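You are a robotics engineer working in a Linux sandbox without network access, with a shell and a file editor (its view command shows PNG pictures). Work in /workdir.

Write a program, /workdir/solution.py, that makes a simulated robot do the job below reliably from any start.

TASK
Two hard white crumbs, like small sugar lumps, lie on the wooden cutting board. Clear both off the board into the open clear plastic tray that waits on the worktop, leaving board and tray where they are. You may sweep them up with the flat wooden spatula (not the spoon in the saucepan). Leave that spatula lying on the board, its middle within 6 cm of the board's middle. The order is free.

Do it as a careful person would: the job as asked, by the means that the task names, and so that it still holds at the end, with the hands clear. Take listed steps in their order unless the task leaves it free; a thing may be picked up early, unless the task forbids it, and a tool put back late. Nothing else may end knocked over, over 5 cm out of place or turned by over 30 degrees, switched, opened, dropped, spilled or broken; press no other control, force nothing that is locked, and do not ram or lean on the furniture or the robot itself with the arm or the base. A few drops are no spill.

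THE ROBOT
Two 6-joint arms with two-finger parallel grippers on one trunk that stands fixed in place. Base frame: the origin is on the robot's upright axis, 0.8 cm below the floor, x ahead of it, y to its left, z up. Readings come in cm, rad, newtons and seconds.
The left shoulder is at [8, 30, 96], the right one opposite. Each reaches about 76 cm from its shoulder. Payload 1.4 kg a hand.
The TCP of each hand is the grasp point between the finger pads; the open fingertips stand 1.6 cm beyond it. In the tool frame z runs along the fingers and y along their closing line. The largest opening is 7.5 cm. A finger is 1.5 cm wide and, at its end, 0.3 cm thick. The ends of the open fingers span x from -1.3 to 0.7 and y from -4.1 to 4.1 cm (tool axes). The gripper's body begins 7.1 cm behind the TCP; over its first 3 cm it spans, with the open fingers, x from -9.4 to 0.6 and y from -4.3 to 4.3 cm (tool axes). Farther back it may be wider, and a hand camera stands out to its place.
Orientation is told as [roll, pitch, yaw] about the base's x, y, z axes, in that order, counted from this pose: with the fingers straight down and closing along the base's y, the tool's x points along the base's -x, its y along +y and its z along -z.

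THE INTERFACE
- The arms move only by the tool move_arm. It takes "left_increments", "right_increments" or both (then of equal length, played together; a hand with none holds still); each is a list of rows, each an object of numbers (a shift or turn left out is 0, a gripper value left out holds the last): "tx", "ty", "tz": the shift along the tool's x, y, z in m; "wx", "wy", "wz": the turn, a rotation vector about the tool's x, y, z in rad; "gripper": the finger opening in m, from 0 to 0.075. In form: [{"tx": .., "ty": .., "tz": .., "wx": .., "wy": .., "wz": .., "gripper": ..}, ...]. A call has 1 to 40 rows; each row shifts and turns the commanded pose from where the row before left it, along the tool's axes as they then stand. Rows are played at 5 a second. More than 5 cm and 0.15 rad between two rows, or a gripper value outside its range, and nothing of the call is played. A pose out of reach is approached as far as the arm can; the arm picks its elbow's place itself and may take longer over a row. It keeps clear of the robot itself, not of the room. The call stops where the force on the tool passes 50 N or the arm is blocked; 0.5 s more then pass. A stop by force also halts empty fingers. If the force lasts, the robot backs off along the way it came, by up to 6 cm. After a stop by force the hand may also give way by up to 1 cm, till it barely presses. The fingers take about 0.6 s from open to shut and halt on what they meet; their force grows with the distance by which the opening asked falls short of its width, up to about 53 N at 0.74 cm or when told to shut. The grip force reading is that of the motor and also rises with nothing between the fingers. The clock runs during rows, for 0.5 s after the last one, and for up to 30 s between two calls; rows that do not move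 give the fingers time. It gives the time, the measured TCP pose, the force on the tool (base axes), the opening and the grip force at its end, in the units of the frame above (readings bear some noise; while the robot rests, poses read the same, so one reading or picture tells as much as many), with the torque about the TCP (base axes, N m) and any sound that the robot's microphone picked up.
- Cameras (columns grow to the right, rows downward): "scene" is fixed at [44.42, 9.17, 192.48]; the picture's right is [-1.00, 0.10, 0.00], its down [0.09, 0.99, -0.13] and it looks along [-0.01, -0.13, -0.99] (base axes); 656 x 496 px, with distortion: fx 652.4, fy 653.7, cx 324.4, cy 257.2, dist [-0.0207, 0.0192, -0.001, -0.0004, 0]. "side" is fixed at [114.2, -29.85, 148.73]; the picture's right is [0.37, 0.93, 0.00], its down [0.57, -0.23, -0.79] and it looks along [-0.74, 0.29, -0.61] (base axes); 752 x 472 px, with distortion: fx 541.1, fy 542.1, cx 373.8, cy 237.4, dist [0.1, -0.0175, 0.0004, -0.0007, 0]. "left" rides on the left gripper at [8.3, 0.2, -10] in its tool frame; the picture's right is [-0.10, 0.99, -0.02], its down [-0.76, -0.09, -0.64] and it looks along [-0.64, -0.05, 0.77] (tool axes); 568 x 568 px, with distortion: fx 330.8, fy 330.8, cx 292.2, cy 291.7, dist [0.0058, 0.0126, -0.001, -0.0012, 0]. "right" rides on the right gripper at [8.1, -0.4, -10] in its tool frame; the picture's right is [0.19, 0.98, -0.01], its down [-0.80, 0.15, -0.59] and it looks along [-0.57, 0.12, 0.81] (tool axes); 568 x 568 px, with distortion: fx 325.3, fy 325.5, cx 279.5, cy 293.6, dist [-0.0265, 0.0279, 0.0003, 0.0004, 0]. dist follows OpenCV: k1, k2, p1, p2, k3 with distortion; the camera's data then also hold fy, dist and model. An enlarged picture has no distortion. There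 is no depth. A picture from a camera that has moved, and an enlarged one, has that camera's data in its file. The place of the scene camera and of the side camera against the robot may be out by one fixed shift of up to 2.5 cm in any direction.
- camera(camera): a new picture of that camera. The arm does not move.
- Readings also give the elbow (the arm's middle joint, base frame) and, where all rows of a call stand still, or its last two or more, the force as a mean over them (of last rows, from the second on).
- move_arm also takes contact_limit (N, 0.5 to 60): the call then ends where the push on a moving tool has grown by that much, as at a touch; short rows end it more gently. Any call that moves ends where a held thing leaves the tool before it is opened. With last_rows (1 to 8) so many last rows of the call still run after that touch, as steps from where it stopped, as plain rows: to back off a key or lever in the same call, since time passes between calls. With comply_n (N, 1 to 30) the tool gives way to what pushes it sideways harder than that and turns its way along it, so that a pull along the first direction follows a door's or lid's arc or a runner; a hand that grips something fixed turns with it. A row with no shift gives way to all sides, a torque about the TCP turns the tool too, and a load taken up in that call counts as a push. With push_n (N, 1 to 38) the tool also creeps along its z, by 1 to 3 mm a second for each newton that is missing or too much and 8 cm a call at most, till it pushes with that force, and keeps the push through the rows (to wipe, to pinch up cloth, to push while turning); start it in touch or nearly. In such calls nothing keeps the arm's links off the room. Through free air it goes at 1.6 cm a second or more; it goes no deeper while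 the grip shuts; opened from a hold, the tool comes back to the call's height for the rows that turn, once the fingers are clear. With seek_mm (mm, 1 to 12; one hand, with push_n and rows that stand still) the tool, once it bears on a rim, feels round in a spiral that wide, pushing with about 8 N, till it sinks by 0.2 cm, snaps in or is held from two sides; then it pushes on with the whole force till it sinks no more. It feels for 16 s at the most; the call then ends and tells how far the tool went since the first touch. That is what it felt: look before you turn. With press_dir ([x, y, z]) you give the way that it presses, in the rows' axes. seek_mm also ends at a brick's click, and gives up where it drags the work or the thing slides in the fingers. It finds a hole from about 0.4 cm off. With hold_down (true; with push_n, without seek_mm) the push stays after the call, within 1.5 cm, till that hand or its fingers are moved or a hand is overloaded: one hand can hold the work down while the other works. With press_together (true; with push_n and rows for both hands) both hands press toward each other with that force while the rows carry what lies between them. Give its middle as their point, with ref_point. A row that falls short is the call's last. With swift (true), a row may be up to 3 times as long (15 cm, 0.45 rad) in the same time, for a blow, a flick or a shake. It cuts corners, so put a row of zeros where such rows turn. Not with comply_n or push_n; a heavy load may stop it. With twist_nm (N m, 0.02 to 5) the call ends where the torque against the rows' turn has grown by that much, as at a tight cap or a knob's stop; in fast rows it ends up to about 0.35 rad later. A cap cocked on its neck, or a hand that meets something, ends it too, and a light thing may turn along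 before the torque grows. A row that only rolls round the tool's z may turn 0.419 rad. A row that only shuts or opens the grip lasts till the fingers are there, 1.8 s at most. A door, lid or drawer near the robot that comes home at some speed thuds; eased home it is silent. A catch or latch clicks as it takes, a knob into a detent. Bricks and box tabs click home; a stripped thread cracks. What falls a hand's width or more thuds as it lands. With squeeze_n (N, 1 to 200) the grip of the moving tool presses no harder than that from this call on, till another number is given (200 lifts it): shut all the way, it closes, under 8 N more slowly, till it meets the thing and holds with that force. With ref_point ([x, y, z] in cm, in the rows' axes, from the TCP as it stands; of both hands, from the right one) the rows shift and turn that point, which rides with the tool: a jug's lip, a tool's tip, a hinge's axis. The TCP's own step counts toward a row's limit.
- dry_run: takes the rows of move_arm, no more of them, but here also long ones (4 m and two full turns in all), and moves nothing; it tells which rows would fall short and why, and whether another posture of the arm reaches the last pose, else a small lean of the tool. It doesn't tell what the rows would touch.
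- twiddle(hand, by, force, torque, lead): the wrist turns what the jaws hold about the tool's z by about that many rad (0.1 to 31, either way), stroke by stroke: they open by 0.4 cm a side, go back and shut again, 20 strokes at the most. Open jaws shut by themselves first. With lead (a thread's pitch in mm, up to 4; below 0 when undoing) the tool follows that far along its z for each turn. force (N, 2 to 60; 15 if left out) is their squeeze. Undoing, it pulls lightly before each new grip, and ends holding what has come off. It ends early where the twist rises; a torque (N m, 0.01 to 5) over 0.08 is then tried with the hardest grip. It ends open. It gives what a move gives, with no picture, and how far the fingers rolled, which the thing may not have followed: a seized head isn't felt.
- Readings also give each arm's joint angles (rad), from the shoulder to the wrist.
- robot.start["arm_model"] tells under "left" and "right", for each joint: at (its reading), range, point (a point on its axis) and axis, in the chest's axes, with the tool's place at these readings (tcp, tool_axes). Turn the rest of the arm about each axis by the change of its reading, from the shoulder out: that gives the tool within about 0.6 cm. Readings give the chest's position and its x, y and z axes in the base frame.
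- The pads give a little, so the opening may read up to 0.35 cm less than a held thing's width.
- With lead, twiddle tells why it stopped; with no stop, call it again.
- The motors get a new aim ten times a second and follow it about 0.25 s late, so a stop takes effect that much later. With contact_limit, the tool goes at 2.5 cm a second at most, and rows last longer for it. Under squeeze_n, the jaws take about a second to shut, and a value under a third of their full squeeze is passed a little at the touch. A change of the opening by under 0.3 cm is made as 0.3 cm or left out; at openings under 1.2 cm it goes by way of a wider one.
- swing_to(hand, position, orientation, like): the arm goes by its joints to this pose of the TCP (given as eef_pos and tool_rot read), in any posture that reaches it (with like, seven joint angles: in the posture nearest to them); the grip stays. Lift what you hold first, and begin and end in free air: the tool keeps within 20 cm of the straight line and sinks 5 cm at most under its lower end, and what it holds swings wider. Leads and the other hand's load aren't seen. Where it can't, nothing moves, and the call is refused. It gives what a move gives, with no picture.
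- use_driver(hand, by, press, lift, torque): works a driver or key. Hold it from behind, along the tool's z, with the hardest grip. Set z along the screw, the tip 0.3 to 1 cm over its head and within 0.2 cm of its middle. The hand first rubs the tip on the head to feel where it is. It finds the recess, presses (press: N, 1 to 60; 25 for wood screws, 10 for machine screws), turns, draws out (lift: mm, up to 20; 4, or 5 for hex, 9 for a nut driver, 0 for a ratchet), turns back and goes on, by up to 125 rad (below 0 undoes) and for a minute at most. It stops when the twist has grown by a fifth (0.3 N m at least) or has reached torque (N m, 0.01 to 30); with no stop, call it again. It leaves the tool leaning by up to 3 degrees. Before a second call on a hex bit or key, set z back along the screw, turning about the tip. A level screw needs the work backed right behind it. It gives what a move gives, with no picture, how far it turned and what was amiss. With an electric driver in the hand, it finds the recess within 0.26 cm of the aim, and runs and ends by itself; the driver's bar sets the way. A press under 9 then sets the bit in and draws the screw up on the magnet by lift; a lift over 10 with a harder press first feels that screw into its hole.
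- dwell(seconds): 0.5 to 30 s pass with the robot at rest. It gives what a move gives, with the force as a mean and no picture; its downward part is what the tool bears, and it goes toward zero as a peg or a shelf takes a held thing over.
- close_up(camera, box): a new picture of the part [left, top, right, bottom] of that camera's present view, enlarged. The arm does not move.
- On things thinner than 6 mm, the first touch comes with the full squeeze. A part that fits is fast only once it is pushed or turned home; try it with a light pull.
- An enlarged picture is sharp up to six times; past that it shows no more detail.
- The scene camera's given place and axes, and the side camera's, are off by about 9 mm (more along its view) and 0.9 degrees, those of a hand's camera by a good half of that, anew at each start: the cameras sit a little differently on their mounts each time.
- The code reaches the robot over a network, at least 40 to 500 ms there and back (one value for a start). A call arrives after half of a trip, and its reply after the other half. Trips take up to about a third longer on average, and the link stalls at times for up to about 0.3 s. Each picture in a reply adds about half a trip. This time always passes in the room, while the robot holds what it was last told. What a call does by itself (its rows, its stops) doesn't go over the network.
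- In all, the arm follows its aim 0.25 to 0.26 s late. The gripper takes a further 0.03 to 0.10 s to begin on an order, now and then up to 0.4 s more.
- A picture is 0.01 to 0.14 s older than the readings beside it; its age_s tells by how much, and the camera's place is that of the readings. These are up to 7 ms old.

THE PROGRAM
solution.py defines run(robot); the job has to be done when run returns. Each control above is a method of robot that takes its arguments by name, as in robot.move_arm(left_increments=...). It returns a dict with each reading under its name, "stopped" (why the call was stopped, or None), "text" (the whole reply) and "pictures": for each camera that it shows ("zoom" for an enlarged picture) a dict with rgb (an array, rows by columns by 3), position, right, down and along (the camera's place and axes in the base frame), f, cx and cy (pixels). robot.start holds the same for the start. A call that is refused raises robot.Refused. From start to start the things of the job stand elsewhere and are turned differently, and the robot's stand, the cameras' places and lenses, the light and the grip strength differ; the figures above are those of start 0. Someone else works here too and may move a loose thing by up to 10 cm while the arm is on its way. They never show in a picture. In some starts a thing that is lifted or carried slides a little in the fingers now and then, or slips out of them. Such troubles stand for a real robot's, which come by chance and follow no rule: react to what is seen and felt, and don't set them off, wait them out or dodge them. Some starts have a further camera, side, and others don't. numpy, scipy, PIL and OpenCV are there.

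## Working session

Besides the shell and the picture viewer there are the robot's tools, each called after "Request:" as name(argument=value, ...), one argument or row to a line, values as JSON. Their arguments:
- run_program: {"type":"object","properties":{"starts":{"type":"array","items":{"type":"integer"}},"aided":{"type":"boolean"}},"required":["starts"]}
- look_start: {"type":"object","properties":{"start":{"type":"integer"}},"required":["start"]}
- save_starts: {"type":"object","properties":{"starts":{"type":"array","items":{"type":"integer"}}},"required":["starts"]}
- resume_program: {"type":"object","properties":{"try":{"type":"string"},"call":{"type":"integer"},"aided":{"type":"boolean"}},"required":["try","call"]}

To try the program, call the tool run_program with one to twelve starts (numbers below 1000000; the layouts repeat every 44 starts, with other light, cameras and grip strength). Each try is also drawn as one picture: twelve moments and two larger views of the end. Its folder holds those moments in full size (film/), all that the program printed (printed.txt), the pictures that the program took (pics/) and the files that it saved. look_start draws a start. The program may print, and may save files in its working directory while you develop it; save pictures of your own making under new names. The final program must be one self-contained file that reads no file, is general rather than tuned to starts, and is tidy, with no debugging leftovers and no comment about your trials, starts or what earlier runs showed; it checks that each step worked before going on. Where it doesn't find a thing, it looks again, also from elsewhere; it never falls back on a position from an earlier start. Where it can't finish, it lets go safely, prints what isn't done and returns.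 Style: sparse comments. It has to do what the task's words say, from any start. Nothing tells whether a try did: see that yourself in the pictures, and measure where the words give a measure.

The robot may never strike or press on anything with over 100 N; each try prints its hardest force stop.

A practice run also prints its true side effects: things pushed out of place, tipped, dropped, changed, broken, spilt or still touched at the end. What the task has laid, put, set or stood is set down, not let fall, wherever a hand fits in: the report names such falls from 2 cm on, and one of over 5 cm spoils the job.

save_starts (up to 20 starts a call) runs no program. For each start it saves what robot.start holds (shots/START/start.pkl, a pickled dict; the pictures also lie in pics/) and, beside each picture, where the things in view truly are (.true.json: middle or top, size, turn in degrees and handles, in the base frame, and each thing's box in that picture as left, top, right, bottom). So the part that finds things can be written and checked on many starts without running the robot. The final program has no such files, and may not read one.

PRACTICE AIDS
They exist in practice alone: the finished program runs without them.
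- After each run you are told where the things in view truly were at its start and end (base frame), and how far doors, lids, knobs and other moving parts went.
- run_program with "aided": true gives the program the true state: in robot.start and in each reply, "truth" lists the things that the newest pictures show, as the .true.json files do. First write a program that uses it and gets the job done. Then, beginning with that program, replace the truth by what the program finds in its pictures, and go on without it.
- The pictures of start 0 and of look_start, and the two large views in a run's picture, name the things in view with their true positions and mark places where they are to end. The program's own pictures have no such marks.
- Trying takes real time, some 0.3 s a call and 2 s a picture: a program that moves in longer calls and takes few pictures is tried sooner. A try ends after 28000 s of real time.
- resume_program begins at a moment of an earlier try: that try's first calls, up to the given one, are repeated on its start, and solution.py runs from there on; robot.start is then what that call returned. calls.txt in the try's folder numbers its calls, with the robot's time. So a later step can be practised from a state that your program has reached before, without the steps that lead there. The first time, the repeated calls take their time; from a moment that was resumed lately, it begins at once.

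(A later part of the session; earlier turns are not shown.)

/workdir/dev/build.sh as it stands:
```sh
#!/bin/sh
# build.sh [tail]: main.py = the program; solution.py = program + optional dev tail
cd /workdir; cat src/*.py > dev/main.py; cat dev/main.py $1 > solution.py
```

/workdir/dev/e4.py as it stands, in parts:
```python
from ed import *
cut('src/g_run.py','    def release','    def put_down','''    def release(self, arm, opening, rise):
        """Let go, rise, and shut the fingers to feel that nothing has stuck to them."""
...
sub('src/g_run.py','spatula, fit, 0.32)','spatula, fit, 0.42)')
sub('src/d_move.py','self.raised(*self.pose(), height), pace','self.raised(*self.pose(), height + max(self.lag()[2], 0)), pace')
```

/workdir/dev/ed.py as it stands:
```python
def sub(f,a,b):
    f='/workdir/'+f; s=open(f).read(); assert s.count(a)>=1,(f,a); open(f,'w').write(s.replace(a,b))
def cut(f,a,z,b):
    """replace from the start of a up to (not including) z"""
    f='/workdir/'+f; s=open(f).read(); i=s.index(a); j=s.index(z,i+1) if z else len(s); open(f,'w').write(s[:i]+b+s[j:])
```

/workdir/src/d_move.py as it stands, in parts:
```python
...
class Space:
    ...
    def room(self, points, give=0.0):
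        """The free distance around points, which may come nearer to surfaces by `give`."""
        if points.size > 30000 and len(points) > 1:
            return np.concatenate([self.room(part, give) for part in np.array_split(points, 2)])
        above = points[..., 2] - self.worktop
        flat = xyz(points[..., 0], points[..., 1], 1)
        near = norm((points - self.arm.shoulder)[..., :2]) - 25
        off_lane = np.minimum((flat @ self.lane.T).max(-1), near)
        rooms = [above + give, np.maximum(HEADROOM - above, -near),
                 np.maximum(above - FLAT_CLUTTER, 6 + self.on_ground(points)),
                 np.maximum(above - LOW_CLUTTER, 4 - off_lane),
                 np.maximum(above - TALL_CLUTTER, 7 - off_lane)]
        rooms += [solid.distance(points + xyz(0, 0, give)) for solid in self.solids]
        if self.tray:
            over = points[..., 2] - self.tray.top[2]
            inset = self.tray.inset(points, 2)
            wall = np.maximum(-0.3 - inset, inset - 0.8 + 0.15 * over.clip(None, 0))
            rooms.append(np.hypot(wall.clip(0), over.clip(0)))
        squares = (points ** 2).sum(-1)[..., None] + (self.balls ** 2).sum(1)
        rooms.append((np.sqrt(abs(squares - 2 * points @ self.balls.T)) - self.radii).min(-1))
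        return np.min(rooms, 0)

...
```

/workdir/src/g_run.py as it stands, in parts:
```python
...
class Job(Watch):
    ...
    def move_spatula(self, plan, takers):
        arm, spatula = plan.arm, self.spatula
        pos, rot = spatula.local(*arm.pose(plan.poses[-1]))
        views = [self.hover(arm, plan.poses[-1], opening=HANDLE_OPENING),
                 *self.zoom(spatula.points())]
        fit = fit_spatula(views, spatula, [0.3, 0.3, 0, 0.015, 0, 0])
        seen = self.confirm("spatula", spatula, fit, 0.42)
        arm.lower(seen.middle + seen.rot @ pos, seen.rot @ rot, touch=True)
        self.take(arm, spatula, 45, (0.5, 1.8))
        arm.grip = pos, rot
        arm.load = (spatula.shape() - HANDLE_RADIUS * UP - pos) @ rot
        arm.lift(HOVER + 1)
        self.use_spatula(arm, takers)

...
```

Request:
run_program(
  starts=[243,244,245,246,247,249,250,251],
  aided=true,
)

```text
start 243: the program ran to its end; ended at 743 s after 254 calls; force stops 0; side effects: none; picture: runs/019_start243/film.png
truly, at the start (base frame, cm): sugar cube middle [65.2, -17.9, 89.8], turned -144.0 degrees; food box middle [66.3, 0.7, 90.1], turned -41.0 degrees; sugar cube middle [59.5, -10.2, 89.8], turned -144.0 degrees; wooden spatula middle [46.7, -1.5, 87.7], turned 50.0 degrees; board top [53.8, -20.3, 89.2], turned -144.0 degrees; onion middle [61.2, -36.2, 90.7], turned -129.0 degrees; wooden board middle [53.8, -20.3, 88.2], turned -144.0 degrees; cloth drawer middle [54.2, -17.8, 74.2], slid to 0.0 (shut 0.0, open 36.4); garlic bulb middle [70.5, -33.5, 89.6], turned -25.0 degrees; sunflower oil bottle middle [69.4, -48.2, 99.7], turned -109.0 degrees; front right ring knob middle [75.4, 12.8, 88.8], turned to 0.0 degrees (shut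 0.0, open 160.0); lid middle [69.4, -48.2, 111.8], turned -109.0 degrees; kitchen timer middle [80.7, -37.9, 88.7], turned -106.0 degrees; dial middle [80.7, -37.9, 91.4], turned to 0.0 degrees (shut 0.0, open 355.0); spice drawer middle [53.9, -17.6, 54.9], slid to 0.0 (shut 0.0, open 36.4); utensil drawer middle [76.5, 9.9, 74.3], slid to 0.0 (shut 0.0, open 36.4)
truly, at the end (base frame, cm): sugar cube middle [64.2, 0.4, 88.0], turned 54.0 degrees; food box middle [66.3, 0.7, 90.1], turned -41.0 degrees; sugar cube middle [70.6, -2.7, 88.0], turned -175.0 degrees; wooden spatula middle [53.8, -20.4, 89.8], turned 12.0 degrees; board top [53.8, -20.3, 89.2], turned -144.0 degrees; wooden board middle [53.8, -20.3, 88.2], turned -144.0 degrees; lid middle [69.4, -48.2, 111.8], turned -109.0 degrees; onion middle [61.2, -36.2, 90.7], turned -129.0 degrees
truly, parts that move: cloth drawer slides from 0 (shut) to 364 (open) mm: 0 at the start, 0 to 0 on the way, 0 at the end; front right ring knob turns from 0 (shut) to 160 (open) degrees: 0 at the start, 0 to 0 on the way, 0 at the end; dial turns from 0 (shut) to 355 (open) degrees: 0 at the start, 0 to 0 on the way, 0 at the end; spice drawer slides from 0 (shut) to 364 (open) mm: 0 at the start, 0 to 0 on the way, 0 at the end; utensil drawer slides from 0 (shut) to 364 (open) mm: 0 at the start, 0 to 0 on the way, 0 at the end; front left ring knob turns from 0 (shut) to 160 (open) degrees: 0 at the start, 0 to 0 on the way, 0 at the end; back left ring knob turns from 0 (shut) to 160 (open) degrees: 0 at the start, 0 to 0 on the way, 0 at the end; back right ring knob turns from 0 (shut) to 160 (open) degrees: 0 at the start, 0 to 0 on the way, 0 at the end
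Done.

start 244: the program ran to its end; ended at 560 s after 231 calls; force stops 0; side effects: none; picture: runs/019_start244/film.png
truly, at the start (base frame, cm): sugar cube middle [76.0, -7.4, 95.5], turned -89.0 degrees; food box middle [64.5, 9.5, 95.8], turned 31.0 degrees; sugar cube middle [65.6, -7.6, 95.5], turned -89.0 degrees; wooden spatula middle [43.6, -7.1, 93.2], turned -107.0 degrees; board top [71.0, -18.9, 94.9], turned -89.0 degrees; small burner cap middle [48.6, 37.1, 95.1], turned -89.0 degrees; small burner crown middle [48.6, 37.1, 94.2], turned -89.0 degrees; front right ring knob middle [48.5, 22.3, 94.4], turned to 0.0 degrees (shut 0.0, open 160.0); front left ring knob middle [54.6, 22.3, 94.4], turned to 0.0 degrees (shut 0.0, open 160.0); back left ring knob middle [60.5, 22.4, 94.4], turned to 0.0 degrees (shut 0.0, open 160.0); wooden spoon middle [47.8, 56.7, 106.4], turned 52.0 degrees; narrow pan support middle [60.6, 38.4, 95.0], turned -89.0 degrees; utensil drawer middle [51.5, 20.6, 78.6], slid to 0.0 (shut 0.0, open 39.5); black saucepan middle [49.1, 54.4, 104.7], turned -85.0 degrees; back right ring knob middle [66.3, 22.5, 94.4], turned to 0.0 degrees (shut 0.0, open 160.0); large burner cap middle [48.3, 63.6, 95.2], turned 42.0 degrees
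truly, at the end (base frame, cm): sugar cube middle [66.1, 10.4, 93.9], turned 168.0 degrees; food box middle [64.5, 9.5, 95.8], turned 31.0 degrees; sugar cube middle [68.4, 9.5, 93.6], turned -84.0 degrees; wooden spatula middle [70.1, -19.3, 95.5], turned -147.0 degrees; board top [71.0, -18.9, 94.9], turned -89.0 degrees; small burner cap middle [48.6, 37.1, 95.1], turned -89.0 degrees; front right ring knob middle [48.5, 22.3, 94.4], turned to 0.0 degrees (shut 0.0, open 160.0); small burner crown middle [48.6, 37.1, 94.2], turned -89.0 degrees; wooden spoon middle [47.8, 56.7, 106.4], turned 52.0 degrees; front left ring knob middle [54.6, 22.3, 94.4], turned to 0.0 degrees (shut 0.0, open 160.0); narrow pan support middle [60.6, 38.4, 95.0], turned -89.0 degrees; black saucepan middle [49.1, 54.4, 104.7], turned -85.0 degrees; back left ring knob middle [60.5, 22.4, 94.4], turned to 0.0 degrees (shut 0.0, open 160.0)
truly, parts that move: front right ring knob turns from 0 (shut) to 160 (open) degrees: 0 at the start, 0 to 0 on the way, 0 at the end; front left ring knob turns from 0 (shut) to 160 (open) degrees: 0 at the start, 0 to 0 on the way, 0 at the end; back left ring knob turns from 0 (shut) to 160 (open) degrees: 0 at the start, 0 to 0 on the way, 0 at the end; utensil drawer slides from 0 (shut) to 395 (open) mm: 0 at the start, 0 to 0 on the way, 0 at the end; back right ring knob turns from 0 (shut) to 160 (open) degrees: 0 at the start, 0 to 0 on the way, 0 at the end; cloth drawer slides from 0 (shut) to 395 (open) mm: 0 at the start, 0 to 0 on the way, 0 at the end; dial turns from 0 (shut) to 355 (open) degrees: 0 at the start, 0 to 0 on the way, 0 at the end; lighter button slides from 0 (shut) to 4 (open) mm: -0 at the start, -0 to -0 on the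 way, -0 at the end
Done.

start 245: the program ran to its end; ended at 544 s after 204 calls; force stops 0; side effects: none; picture: runs/019_start245/film.png
truly, at the start (base frame, cm): sugar cube middle [62.1, 0.0, 87.5], turned -103.0 degrees; food box middle [62.1, 16.6, 87.8], turned 4.0 degrees; sugar cube middle [52.9, 2.0, 87.5], turned -103.0 degrees; wooden spatula middle [33.9, -10.0, 85.4], turned -102.0 degrees; board top [55.2, -9.1, 87.0], turned -103.0 degrees; front right ring knob middle [49.1, 25.7, 86.6], turned to 0.0 degrees (shut 0.0, open 160.0); small burner cap middle [50.6, 39.0, 87.2], turned -95.0 degrees; small burner crown middle [50.6, 39.0, 86.4], turned -95.0 degrees; front left ring knob middle [54.7, 25.2, 86.6], turned to 0.0 degrees (shut 0.0, open 160.0); wooden board middle [55.2, -9.1, 85.9], turned -103.0 degrees; cloth drawer middle [48.4, -10.8, 72.2], slid to 0.0 (shut 0.0, open 35.7); utensil drawer middle [51.7, 24.0, 72.3], slid to 0.0 (shut 0.0, open 35.7); back left ring knob middle [60.0, 24.7, 86.6], turned to 0.0 degrees (shut 0.0, open 160.0); onion middle [71.8, -26.5, 88.8], turned -38.0 degrees; narrow pan support middle [61.6, 39.1, 87.1], turned -95.0 degrees; back right ring knob middle [65.1, 24.3, 86.6], turned to 0.0 degrees (shut 0.0, open 160.0)
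truly, at the end (base frame, cm): sugar cube middle [57.6, 15.2, 86.1], turned -60.0 degrees; food box middle [62.1, 16.6, 87.8], turned 4.0 degrees; sugar cube middle [60.8, 14.6, 85.9], turned -139.0 degrees; wooden spatula middle [55.2, -9.5, 87.5], turned -128.0 degrees; board top [55.2, -9.1, 87.0], turned -103.0 degrees; front right ring knob middle [49.1, 25.7, 86.6], turned to 0.0 degrees (shut 0.0, open 160.0); small burner cap middle [50.6, 39.0, 87.2], turned -95.0 degrees; small burner crown middle [50.6, 39.0, 86.4], turned -95.0 degrees; front left ring knob middle [54.7, 25.2, 86.6], turned to 0.0 degrees (shut 0.0, open 160.0)
truly, parts that move: front right ring knob turns from 0 (shut) to 160 (open) degrees: 0 at the start, 0 to 0 on the way, 0 at the end; front left ring knob turns from 0 (shut) to 160 (open) degrees: 0 at the start, 0 to 0 on the way, 0 at the end; cloth drawer slides from 0 (shut) to 357 (open) mm: 0 at the start, 0 to 0 on the way, 0 at the end; utensil drawer slides from 0 (shut) to 357 (open) mm: 0 at the start, 0 to 0 on the way, 0 at the end; back left ring knob turns from 0 (shut) to 160 (open) degrees: 0 at the start, 0 to 0 on the way, 0 at the end; back right ring knob turns from 0 (shut) to 160 (open) degrees: 0 at the start, 0 to 0 on the way, 0 at the end; cutlery drawer slides from 0 (shut) to 357 (open) mm: 0 at the start, 0 to 0 on the way, 0 at the end; dial turns from 0 (shut) to 355 (open) degrees: 0 at the start, 0 to 0 on the way, 0 at the end
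Done.

start 246: the program ran to its end; ended at 435 s after 170 calls; force stops 0; side effects: none; picture: runs/019_start246/film.png
truly, at the start (base frame, cm): sugar cube middle [62.9, -17.1, 88.4], turned -108.0 degrees; food box middle [68.6, 2.9, 88.6], turned -28.0 degrees; sugar cube middle [53.9, -14.3, 88.4], turned -108.0 degrees; wooden spatula middle [41.3, -12.5, 86.3], turned 86.0 degrees; board top [55.2, -25.6, 87.8], turned -108.0 degrees; small burner cap middle [55.7, 26.3, 88.1], turned -96.0 degrees; small burner crown middle [55.7, 26.3, 87.3], turned -96.0 degrees; front right ring knob middle [53.9, 13.0, 87.5], turned to 0.0 degrees (shut 0.0, open 160.0); wooden spoon middle [57.3, 44.1, 98.3], turned 45.0 degrees; wooden board middle [55.2, -25.6, 86.8], turned -108.0 degrees; front left ring knob middle [59.4, 12.4, 87.5], turned to 0.0 degrees (shut 0.0, open 160.0); black saucepan middle [58.1, 41.9, 96.7], turned -92.0 degrees; cloth drawer middle [52.4, -23.7, 73.0], slid to 0.0 (shut 0.0, open 35.8); large burner crown middle [58.5, 50.2, 87.3], turned -96.0 degrees; narrow pan support middle [66.7, 26.1, 88.0], turned -96.0 degrees; cutlery drawer middle [60.1, 44.2, 73.1], slid to 0.0 (shut 0.0, open 35.8)
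truly, at the end (base frame, cm): sugar cube middle [72.8, 2.2, 86.7], turned -154.0 degrees; food box middle [68.6, 2.9, 88.6], turned -28.0 degrees; sugar cube middle [67.7, 3.9, 86.7], turned -70.0 degrees; wooden spatula middle [55.4, -25.5, 88.4], turned 44.0 degrees; board top [55.2, -25.6, 87.8], turned -108.0 degrees; wooden spoon middle [57.3, 44.1, 98.3], turned 45.0 degrees; small burner cap middle [55.7, 26.3, 88.1], turned -96.0 degrees; hood fan button middle [45.4, 15.2, 155.6], slid to -0.0 (shut 0.0, open 0.1); small burner crown middle [55.7, 26.3, 87.3], turned -96.0 degrees; wooden board middle [55.2, -25.6, 86.8], turned -108.0 degrees; black saucepan middle [58.1, 41.9, 96.7], turned -92.0 degrees; front right ring knob middle [53.9, 13.0, 87.5], turned to 0.0 degrees (shut 0.0, open 160.0)
truly, parts that move: front right ring knob turns from 0 (shut) to 160 (open) degrees: 0 at the start, 0 to 0 on the way, 0 at the end; front left ring knob turns from 0 (shut) to 160 (open) degrees: 0 at the start, 0 to 0 on the way, 0 at the end; cloth drawer slides from 0 (shut) to 358 (open) mm: 0 at the start, 0 to 0 on the way, 0 at the end; cutlery drawer slides from 0 (shut) to 358 (open) mm: 0 at the start, 0 to 0 on the way, 0 at the end; utensil drawer slides from 0 (shut) to 358 (open) mm: 0 at the start, 0 to 0 on the way, 0 at the end; back left ring knob turns from 0 (shut) to 160 (open) degrees: 0 at the start, 0 to 0 on the way, 0 at the end; hood fan button slides from 0 (shut) to 1 (open) mm: -0 at the start, -0 to -0 on the way, -0 at the end; dial turns from 0 (shut) to 355 (open) degrees: 0 at the start, 0 to 0 on the way, 0 at the end
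Done.

start 247: the program ran to its end; ended at 470 s after 171 calls; force stops 0; side effects: none; picture: runs/019_start247/film.png
truly, at the start (base frame, cm): sugar cube middle [60.3, -16.1, 89.2], turned -100.0 degrees; food box middle [46.2, 4.6, 89.4], turned -173.0 degrees; sugar cube middle [50.8, -14.4, 89.2], turned -100.0 degrees; wooden spatula middle [35.8, -25.6, 87.0], turned 86.0 degrees; board top [53.7, -25.7, 88.6], turned -100.0 degrees; small burner cap middle [52.7, 29.0, 88.8], turned -95.0 degrees; small burner crown middle [52.7, 29.0, 87.9], turned -95.0 degrees; wooden board middle [53.7, -25.7, 87.5], turned -100.0 degrees; front right ring knob middle [51.3, 15.2, 88.2], turned to 0.0 degrees (shut 0.0, open 160.0); cloth drawer middle [50.9, -22.4, 73.4], slid to 0.0 (shut 0.0, open 36.8); front left ring knob middle [56.9, 14.8, 88.2], turned to 0.0 degrees (shut 0.0, open 160.0); utensil drawer middle [53.9, 13.5, 73.4], slid to 0.0 (shut 0.0, open 36.8); black saucepan middle [54.6, 45.0, 97.7], turned -91.0 degrees; large burner crown middle [54.8, 53.5, 87.9], turned -95.0 degrees; narrow pan support middle [63.9, 29.1, 88.7], turned -95.0 degrees; cutlery drawer middle [56.6, 47.4, 73.4], slid to 0.0 (shut 0.0, open 36.8)
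truly, at the end (base frame, cm): sugar cube middle [44.6, 5.8, 87.5], turned -27.0 degrees; food box middle [45.9, 4.7, 89.4], turned -173.0 degrees; sugar cube middle [45.9, 3.9, 87.4], turned 1.0 degrees; wooden spatula middle [53.8, -25.5, 89.1], turned -108.0 degrees; board top [53.7, -25.7, 88.6], turned -100.0 degrees; small burner cap middle [52.7, 29.0, 88.8], turned -95.0 degrees; small burner crown middle [52.7, 29.0, 87.9], turned -95.0 degrees; wooden board middle [53.7, -25.7, 87.5], turned -100.0 degrees; front right ring knob middle [51.3, 15.2, 88.2], turned to 0.0 degrees (shut 0.0, open 160.0); black saucepan middle [54.6, 45.0, 97.7], turned -91.0 degrees
truly, parts that move: front right ring knob turns from 0 (shut) to 160 (open) degrees: 0 at the start, 0 to 0 on the way, 0 at the end; cloth drawer slides from 0 (shut) to 368 (open) mm: 0 at the start, 0 to 0 on the way, 0 at the end; front left ring knob turns from 0 (shut) to 160 (open) degrees: 0 at the start, 0 to 0 on the way, 0 at the end; utensil drawer slides from 0 (shut) to 368 (open) mm: 0 at the start, 0 to 0 on the way, 0 at the end; cutlery drawer slides from 0 (shut) to 368 (open) mm: 0 at the start, 0 to 0 on the way, 0 at the end; back left ring knob turns from 0 (shut) to 160 (open) degrees: 0 at the start, 0 to 0 on the way, 0 at the end; back right ring knob turns from 0 (shut) to 160 (open) degrees: 0 at the start, 0 to 0 on the way, 0 at the end; dial turns from 0 (shut) to 355 (open) degrees: 0 at the start, 0 to 0 on the way, 0 at the end
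Done.

start 249: the program ran to its end; ended at 357 s after 155 calls; force stops 0; side effects: none; picture: runs/019_start249/film.png
truly, at the start (base frame, cm): sugar cube middle [62.1, 47.1, 97.0], turned -49.0 degrees; food box middle [52.6, 64.3, 97.2], turned -82.0 degrees; sugar cube middle [54.2, 40.3, 97.0], turned -49.0 degrees; wooden spatula middle [50.6, 23.7, 94.7], turned -40.0 degrees; board top [65.7, 35.0, 96.4], turned -49.0 degrees; front right ring knob middle [29.7, 59.3, 96.0], turned to 0.0 degrees (shut 0.0, open 160.0); front left ring knob middle [33.6, 64.0, 96.0], turned to 0.0 degrees (shut 0.0, open 160.0); small burner cap middle [18.4, 69.2, 96.6], turned -40.0 degrees; small burner crown middle [18.4, 69.2, 95.7], turned -40.0 degrees; back left ring knob middle [37.5, 68.6, 96.0], turned to 0.0 degrees (shut 0.0, open 160.0); utensil drawer middle [32.9, 60.5, 80.0], slid to 0.0 (shut 0.0, open 39.9); back right ring knob middle [41.2, 73.0, 96.0], turned to 0.0 degrees (shut 0.0, open 160.0); narrow pan support middle [25.4, 79.2, 96.6], turned -40.0 degrees; wooden board middle [65.7, 35.0, 95.3], turned -49.0 degrees
truly, at the end (base frame, cm): sugar cube middle [55.4, 59.5, 95.4], turned 129.0 degrees; food box middle [52.6, 64.3, 97.2], turned -82.0 degrees; sugar cube middle [51.5, 66.9, 95.4], turned 156.0 degrees; wooden spatula middle [67.1, 33.6, 97.0], turned -16.0 degrees; board top [65.7, 35.0, 96.4], turned -49.0 degrees; front right ring knob middle [29.7, 59.3, 96.0], turned to 0.0 degrees (shut 0.0, open 160.0); front left ring knob middle [33.6, 64.0, 96.0], turned to 0.0 degrees (shut 0.0, open 160.0); small burner cap middle [18.4, 69.2, 96.6], turned -40.0 degrees; small burner crown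 middle [18.4, 69.2, 95.7], turned -40.0 degrees; back left ring knob middle [37.5, 68.6, 96.0], turned to 0.0 degrees (shut 0.0, open 160.0); back right ring knob middle [41.2, 73.0, 96.0], turned to 0.0 degrees (shut 0.0, open 160.0); narrow pan support middle [25.4, 79.2, 96.6], turned -40.0 degrees
truly, parts that move: front right ring knob turns from 0 (shut) to 160 (open) degrees: 0 at the start, 0 to 0 on the way, 0 at the end; front left ring knob turns from 0 (shut) to 160 (open) degrees: 0 at the start, 0 to 0 on the way, 0 at the end; back left ring knob turns from 0 (shut) to 160 (open) degrees: 0 at the start, 0 to 0 on the way, 0 at the end; utensil drawer slides from 0 (shut) to 399 (open) mm: 0 at the start, 0 to 0 on the way, 0 at the end; back right ring knob turns from 0 (shut) to 160 (open) degrees: 0 at the start, 0 to 0 on the way, 0 at the end; cloth drawer slides from 0 (shut) to 399 (open) mm: 0 at the start, 0 to 0 on the way, 0 at the end; dial turns from 0 (shut) to 355 (open) degrees: 0 at the start, 0 to 0 on the way, 0 at the end; lighter button slides from 0 (shut) to 4 (open) mm: -0 at the start, -0 to -0 on the way, -0 at the end
Done.

start 250: the program ran to its end; ended at 493 s after 204 calls; force stops 0; side effects: none; picture: runs/019_start250/film.png
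truly, at the start (base frame, cm): sugar cube middle [66.9, -4.4, 96.5], turned -77.0 degrees; food box middle [72.9, 11.3, 96.8], turned -170.0 degrees; sugar cube middle [56.7, -6.7, 96.5], turned -77.0 degrees; wooden spatula middle [43.5, -9.1, 94.2], turned 100.0 degrees; board top [64.3, -16.7, 95.9], turned -77.0 degrees; small burner cap middle [54.0, 39.3, 96.1], turned -85.0 degrees; wooden spoon middle [51.7, 58.8, 107.3], turned 57.0 degrees; small burner crown middle [54.0, 39.3, 95.2], turned -85.0 degrees; black saucepan middle [53.1, 56.6, 105.7], turned -81.0 degrees; large burner cap middle [51.6, 65.6, 96.2], turned 46.0 degrees; large burner crown middle [51.6, 65.6, 95.2], turned -85.0 degrees; cloth drawer middle [61.8, -15.3, 79.6], slid to 0.0 (shut 0.0, open 39.4); wooden board middle [64.3, -16.7, 94.7], turned -77.0 degrees; front right ring knob middle [55.1, 24.5, 95.4], turned to 0.0 degrees (shut 0.0, open 160.0); cutlery drawer middle [54.7, 59.5, 79.6], slid to 0.0 (shut 0.0, open 39.4); narrow pan support middle [65.9, 41.5, 96.0], turned -85.0 degrees
truly, at the end (base frame, cm): sugar cube middle [67.5, 10.2, 94.8], turned -153.0 degrees; food box middle [72.9, 11.3, 96.8], turned -170.0 degrees; sugar cube middle [70.5, 9.7, 94.6], turned 8.0 degrees; wooden spatula middle [63.8, -18.5, 96.4], turned -24.0 degrees; board top [64.3, -16.7, 95.9], turned -77.0 degrees; wooden spoon middle [51.7, 58.8, 107.3], turned 57.0 degrees; small burner cap middle [54.0, 39.3, 96.1], turned -85.0 degrees; black saucepan middle [53.1, 56.6, 105.7], turned -81.0 degrees; small burner crown middle [54.0, 39.3, 95.2], turned -85.0 degrees; large burner cap middle [51.6, 65.6, 96.2], turned 46.0 degrees; front right ring knob middle [55.1, 24.5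, 95.4], turned to 0.0 degrees (shut 0.0, open 160.0); large burner crown middle [51.6, 65.6, 95.2], turned -85.0 degrees
truly, parts that move: cloth drawer slides from 0 (shut) to 394 (open) mm: 0 at the start, 0 to 0 on the way, 0 at the end; front right ring knob turns from 0 (shut) to 160 (open) degrees: 0 at the start, 0 to 0 on the way, 0 at the end; cutlery drawer slides from 0 (shut) to 394 (open) mm: 0 at the start, 0 to 0 on the way, 0 at the end; front left ring knob turns from 0 (shut) to 160 (open) degrees: 0 at the start, 0 to 0 on the way, 0 at the end; back left ring knob turns from 0 (shut) to 160 (open) degrees: 0 at the start, 0 to 0 on the way, 0 at the end; back right ring knob turns from 0 (shut) to 160 (open) degrees: 0 at the start, 0 to 0 on the way, 0 at the end; utensil drawer slides from 0 (shut) to 394 (open) mm: 0 at the start, 0 to 0 on the way, 0 at the end; lighter button slides from 0 (shut) to 4 (open) mm: -0 at the start, -0 to -0 on the way, -0 at the end
Done.

start 251: the program ran to its end; ended at 370 s after 156 calls; force stops 0; side effects: none; picture: runs/019_start251/film.png
truly, at the start (base frame, cm): sugar cube middle [17.7, 85.2, 100.1], turned -1.0 degrees; food box middle [3.8, 82.4, 100.4], turned 87.0 degrees; sugar cube middle [17.5, 74.4, 100.1], turned -1.0 degrees; wooden spatula middle [21.7, 57.8, 97.7], turned -21.0 degrees; board top [29.5, 79.7, 99.5], turned -1.0 degrees; cloth drawer middle [35.8, 71.9, 82.5], slid to 0.0 (shut 0.0, open 41.0)
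truly, at the end (base frame, cm): sugar cube middle [6.2, 83.8, 98.4], turned 164.0 degrees; food box middle [3.8, 82.4, 100.4], turned 87.0 degrees; sugar cube middle [4.2, 79.2, 98.1], turned -8.0 degrees; wooden spatula middle [29.0, 79.0, 100.1], turned 37.0 degrees; board top [29.5, 79.7, 99.5], turned -1.0 degrees
truly, parts that move: cloth drawer slides from 0 (shut) to 410 (open) mm: 0 at the start, 0 to 0 on the way, 0 at the end; front right ring knob turns from 0 (shut) to 160 (open) degrees: 0 at the start, 0 to 0 on the way, 0 at the end; front left ring knob turns from 0 (shut) to 160 (open) degrees: 0 at the start, 0 to 0 on the way, 0 at the end; back left ring knob turns from 0 (shut) to 160 (open) degrees: 0 at the start, 0 to 0 on the way, 0 at the end; back right ring knob turns from 0 (shut) to 160 (open) degrees: 0 at the start, 0 to 0 on the way, 0 at the end; utensil drawer slides from 0 (shut) to 410 (open) mm: 0 at the start, 0 to 0 on the way, 0 at the end; lighter button slides from 0 (shut) to 4 (open) mm: -0 at the start, -0 to -0 on the way, -0 at the end; dial turns from 0 (shut) to 355 (open) degrees: 0 at the start, 0 to 0 on the way, 0 at the end
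Done.
```

```bash
cd /workdir/dev && ./sm 019
```

```text
243 m14/14 F15 | Cr6 .51 .35 | Cr7 .44 .42 | Sr0 .23 <Setback: the spatula does not show at its place.> | Sr0 .34 <Setback: the spatula does not show at its place.> | Sr0 .33 P | 857 cpu 143 n254 views 74
244 m12/14 F16 | Cr8 .39 .46 | Sr18 .16 <Setback: the spatula does not show at its place.> | Sr15 .51 Wr6 P | Cr10 .37 .46 | 729 cpu 118 n231 views 69
245 m12/14 F16 | Cl5 .57 .32 | Cl6 .49 .35 | Sr0 .22 <Setback: the spatula does not show at its place.> | Sr0 .43 P | 654 cpu 95 n204 views 52
246 m12/14 F16 | Cr6 .58 .46 | Cr7 .54 .40 | Sr0 .54 P | 562 cpu 91 n170 views 51
247 m13/14 F14 | Cr3 .56 .29 | Cr4 .52 .31 | Sr0 .52 P | 576 cpu 85 n171 views 43
249 m8/10 F15 | Cl5 .54 .41 | Cl7 .48 .41 | Sl2 .43 P | 442 cpu 65 n155 views 39
250 m12/14 F17 | Cl9 .42 .40 | Sr7 .49 Wr3 P | Cr13 .43 .38 | 617 cpu 100 n204 views 58
251 m9/10 F15 | Cl4 .54 .48 | Cl5 .47 .40 | Sl3 .47 P | 433 cpu 65 n156 views 39
```

```bash
cd /workdir/dev && grep -n -B7 -A3 'TRUE food' ../runs/019_start247/log.txt | tail -n +8 | grep -v 'TRUE sugar' | head -24 | cut -d- -f2- | sed -E 's/  */ /g; s/ dq \[[^]]*\]//' | cut -c1-120; grep find_tray ../runs/019_start247/log.txt | head -3;  grep -m1 find_crumbs ../runs/019_start247/log.txt | cut -c1-150
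```

```text
 #72 230s r [45.19 4.18 89.75] dp [-0.05 -0.13 -0.78] F [6.0, 4.7, 0.4] gap 1.38 
 #73 232s r [45.16 4.16 89.23] dp [-0.13 -0.16 -0.79] F [1.7, 2.2, -1.1] gap 1.38 
 #74 233s r [45.35 4.17 89.02] dp [-0. -0.16 -0.51] F [7.5, 8.3, 3.1] gap 1.38 
173.0 [86.4, 92.4] {'tilt': 0}
 #75 235s r [45.49 4.21 89. ] dp [ 0.14 -0.13 -0.52] F [-1.0, -1.1, -0.6] gap 2.37 
 #76 237s r [45.38 4.24 92.12] dp [-0.11 0.04 -0.26] F [-3.5, -2.3, -1.2] gap 2.39 
  find_tray [0.42, 0.30, 0.31]Box([45.65  4.61 92.63] 9 [16.55  9.21] h6.4)
  find_tray [0.48, 0.29, 0.26, 0.48]Box([45.9   4.88 92.08] 7 [16.39  9.05] h5.9)
  find_tray [0.42, 0.30, 0.27, 0.42]Box([45.58  4.98 92.55] 9 [16.25  9.67] h6.3)
  find_crumbs [[0.55, Box([ 50.28 -14.65  89.58] -9 [1.56 1.56] h1.2)], [0.54, Box([ 59.58 -16.38  89.57] -9 [1.49 1.49] h1.2)], [0.18, Box([84.28  8.
```

```bash
cd /workdir/dev && python - <<'E'
from ed import *
sub('src/d_move.py','inset - 0.8 + 0.15','inset - 1.0 + 0.15')
sub('src/g_run.py','spatula, fit, 0.42)','spatula, fit, 0.38)')
E
sh build.sh dev/tail.py; python -c "import main"
```

```text
(no output)
```

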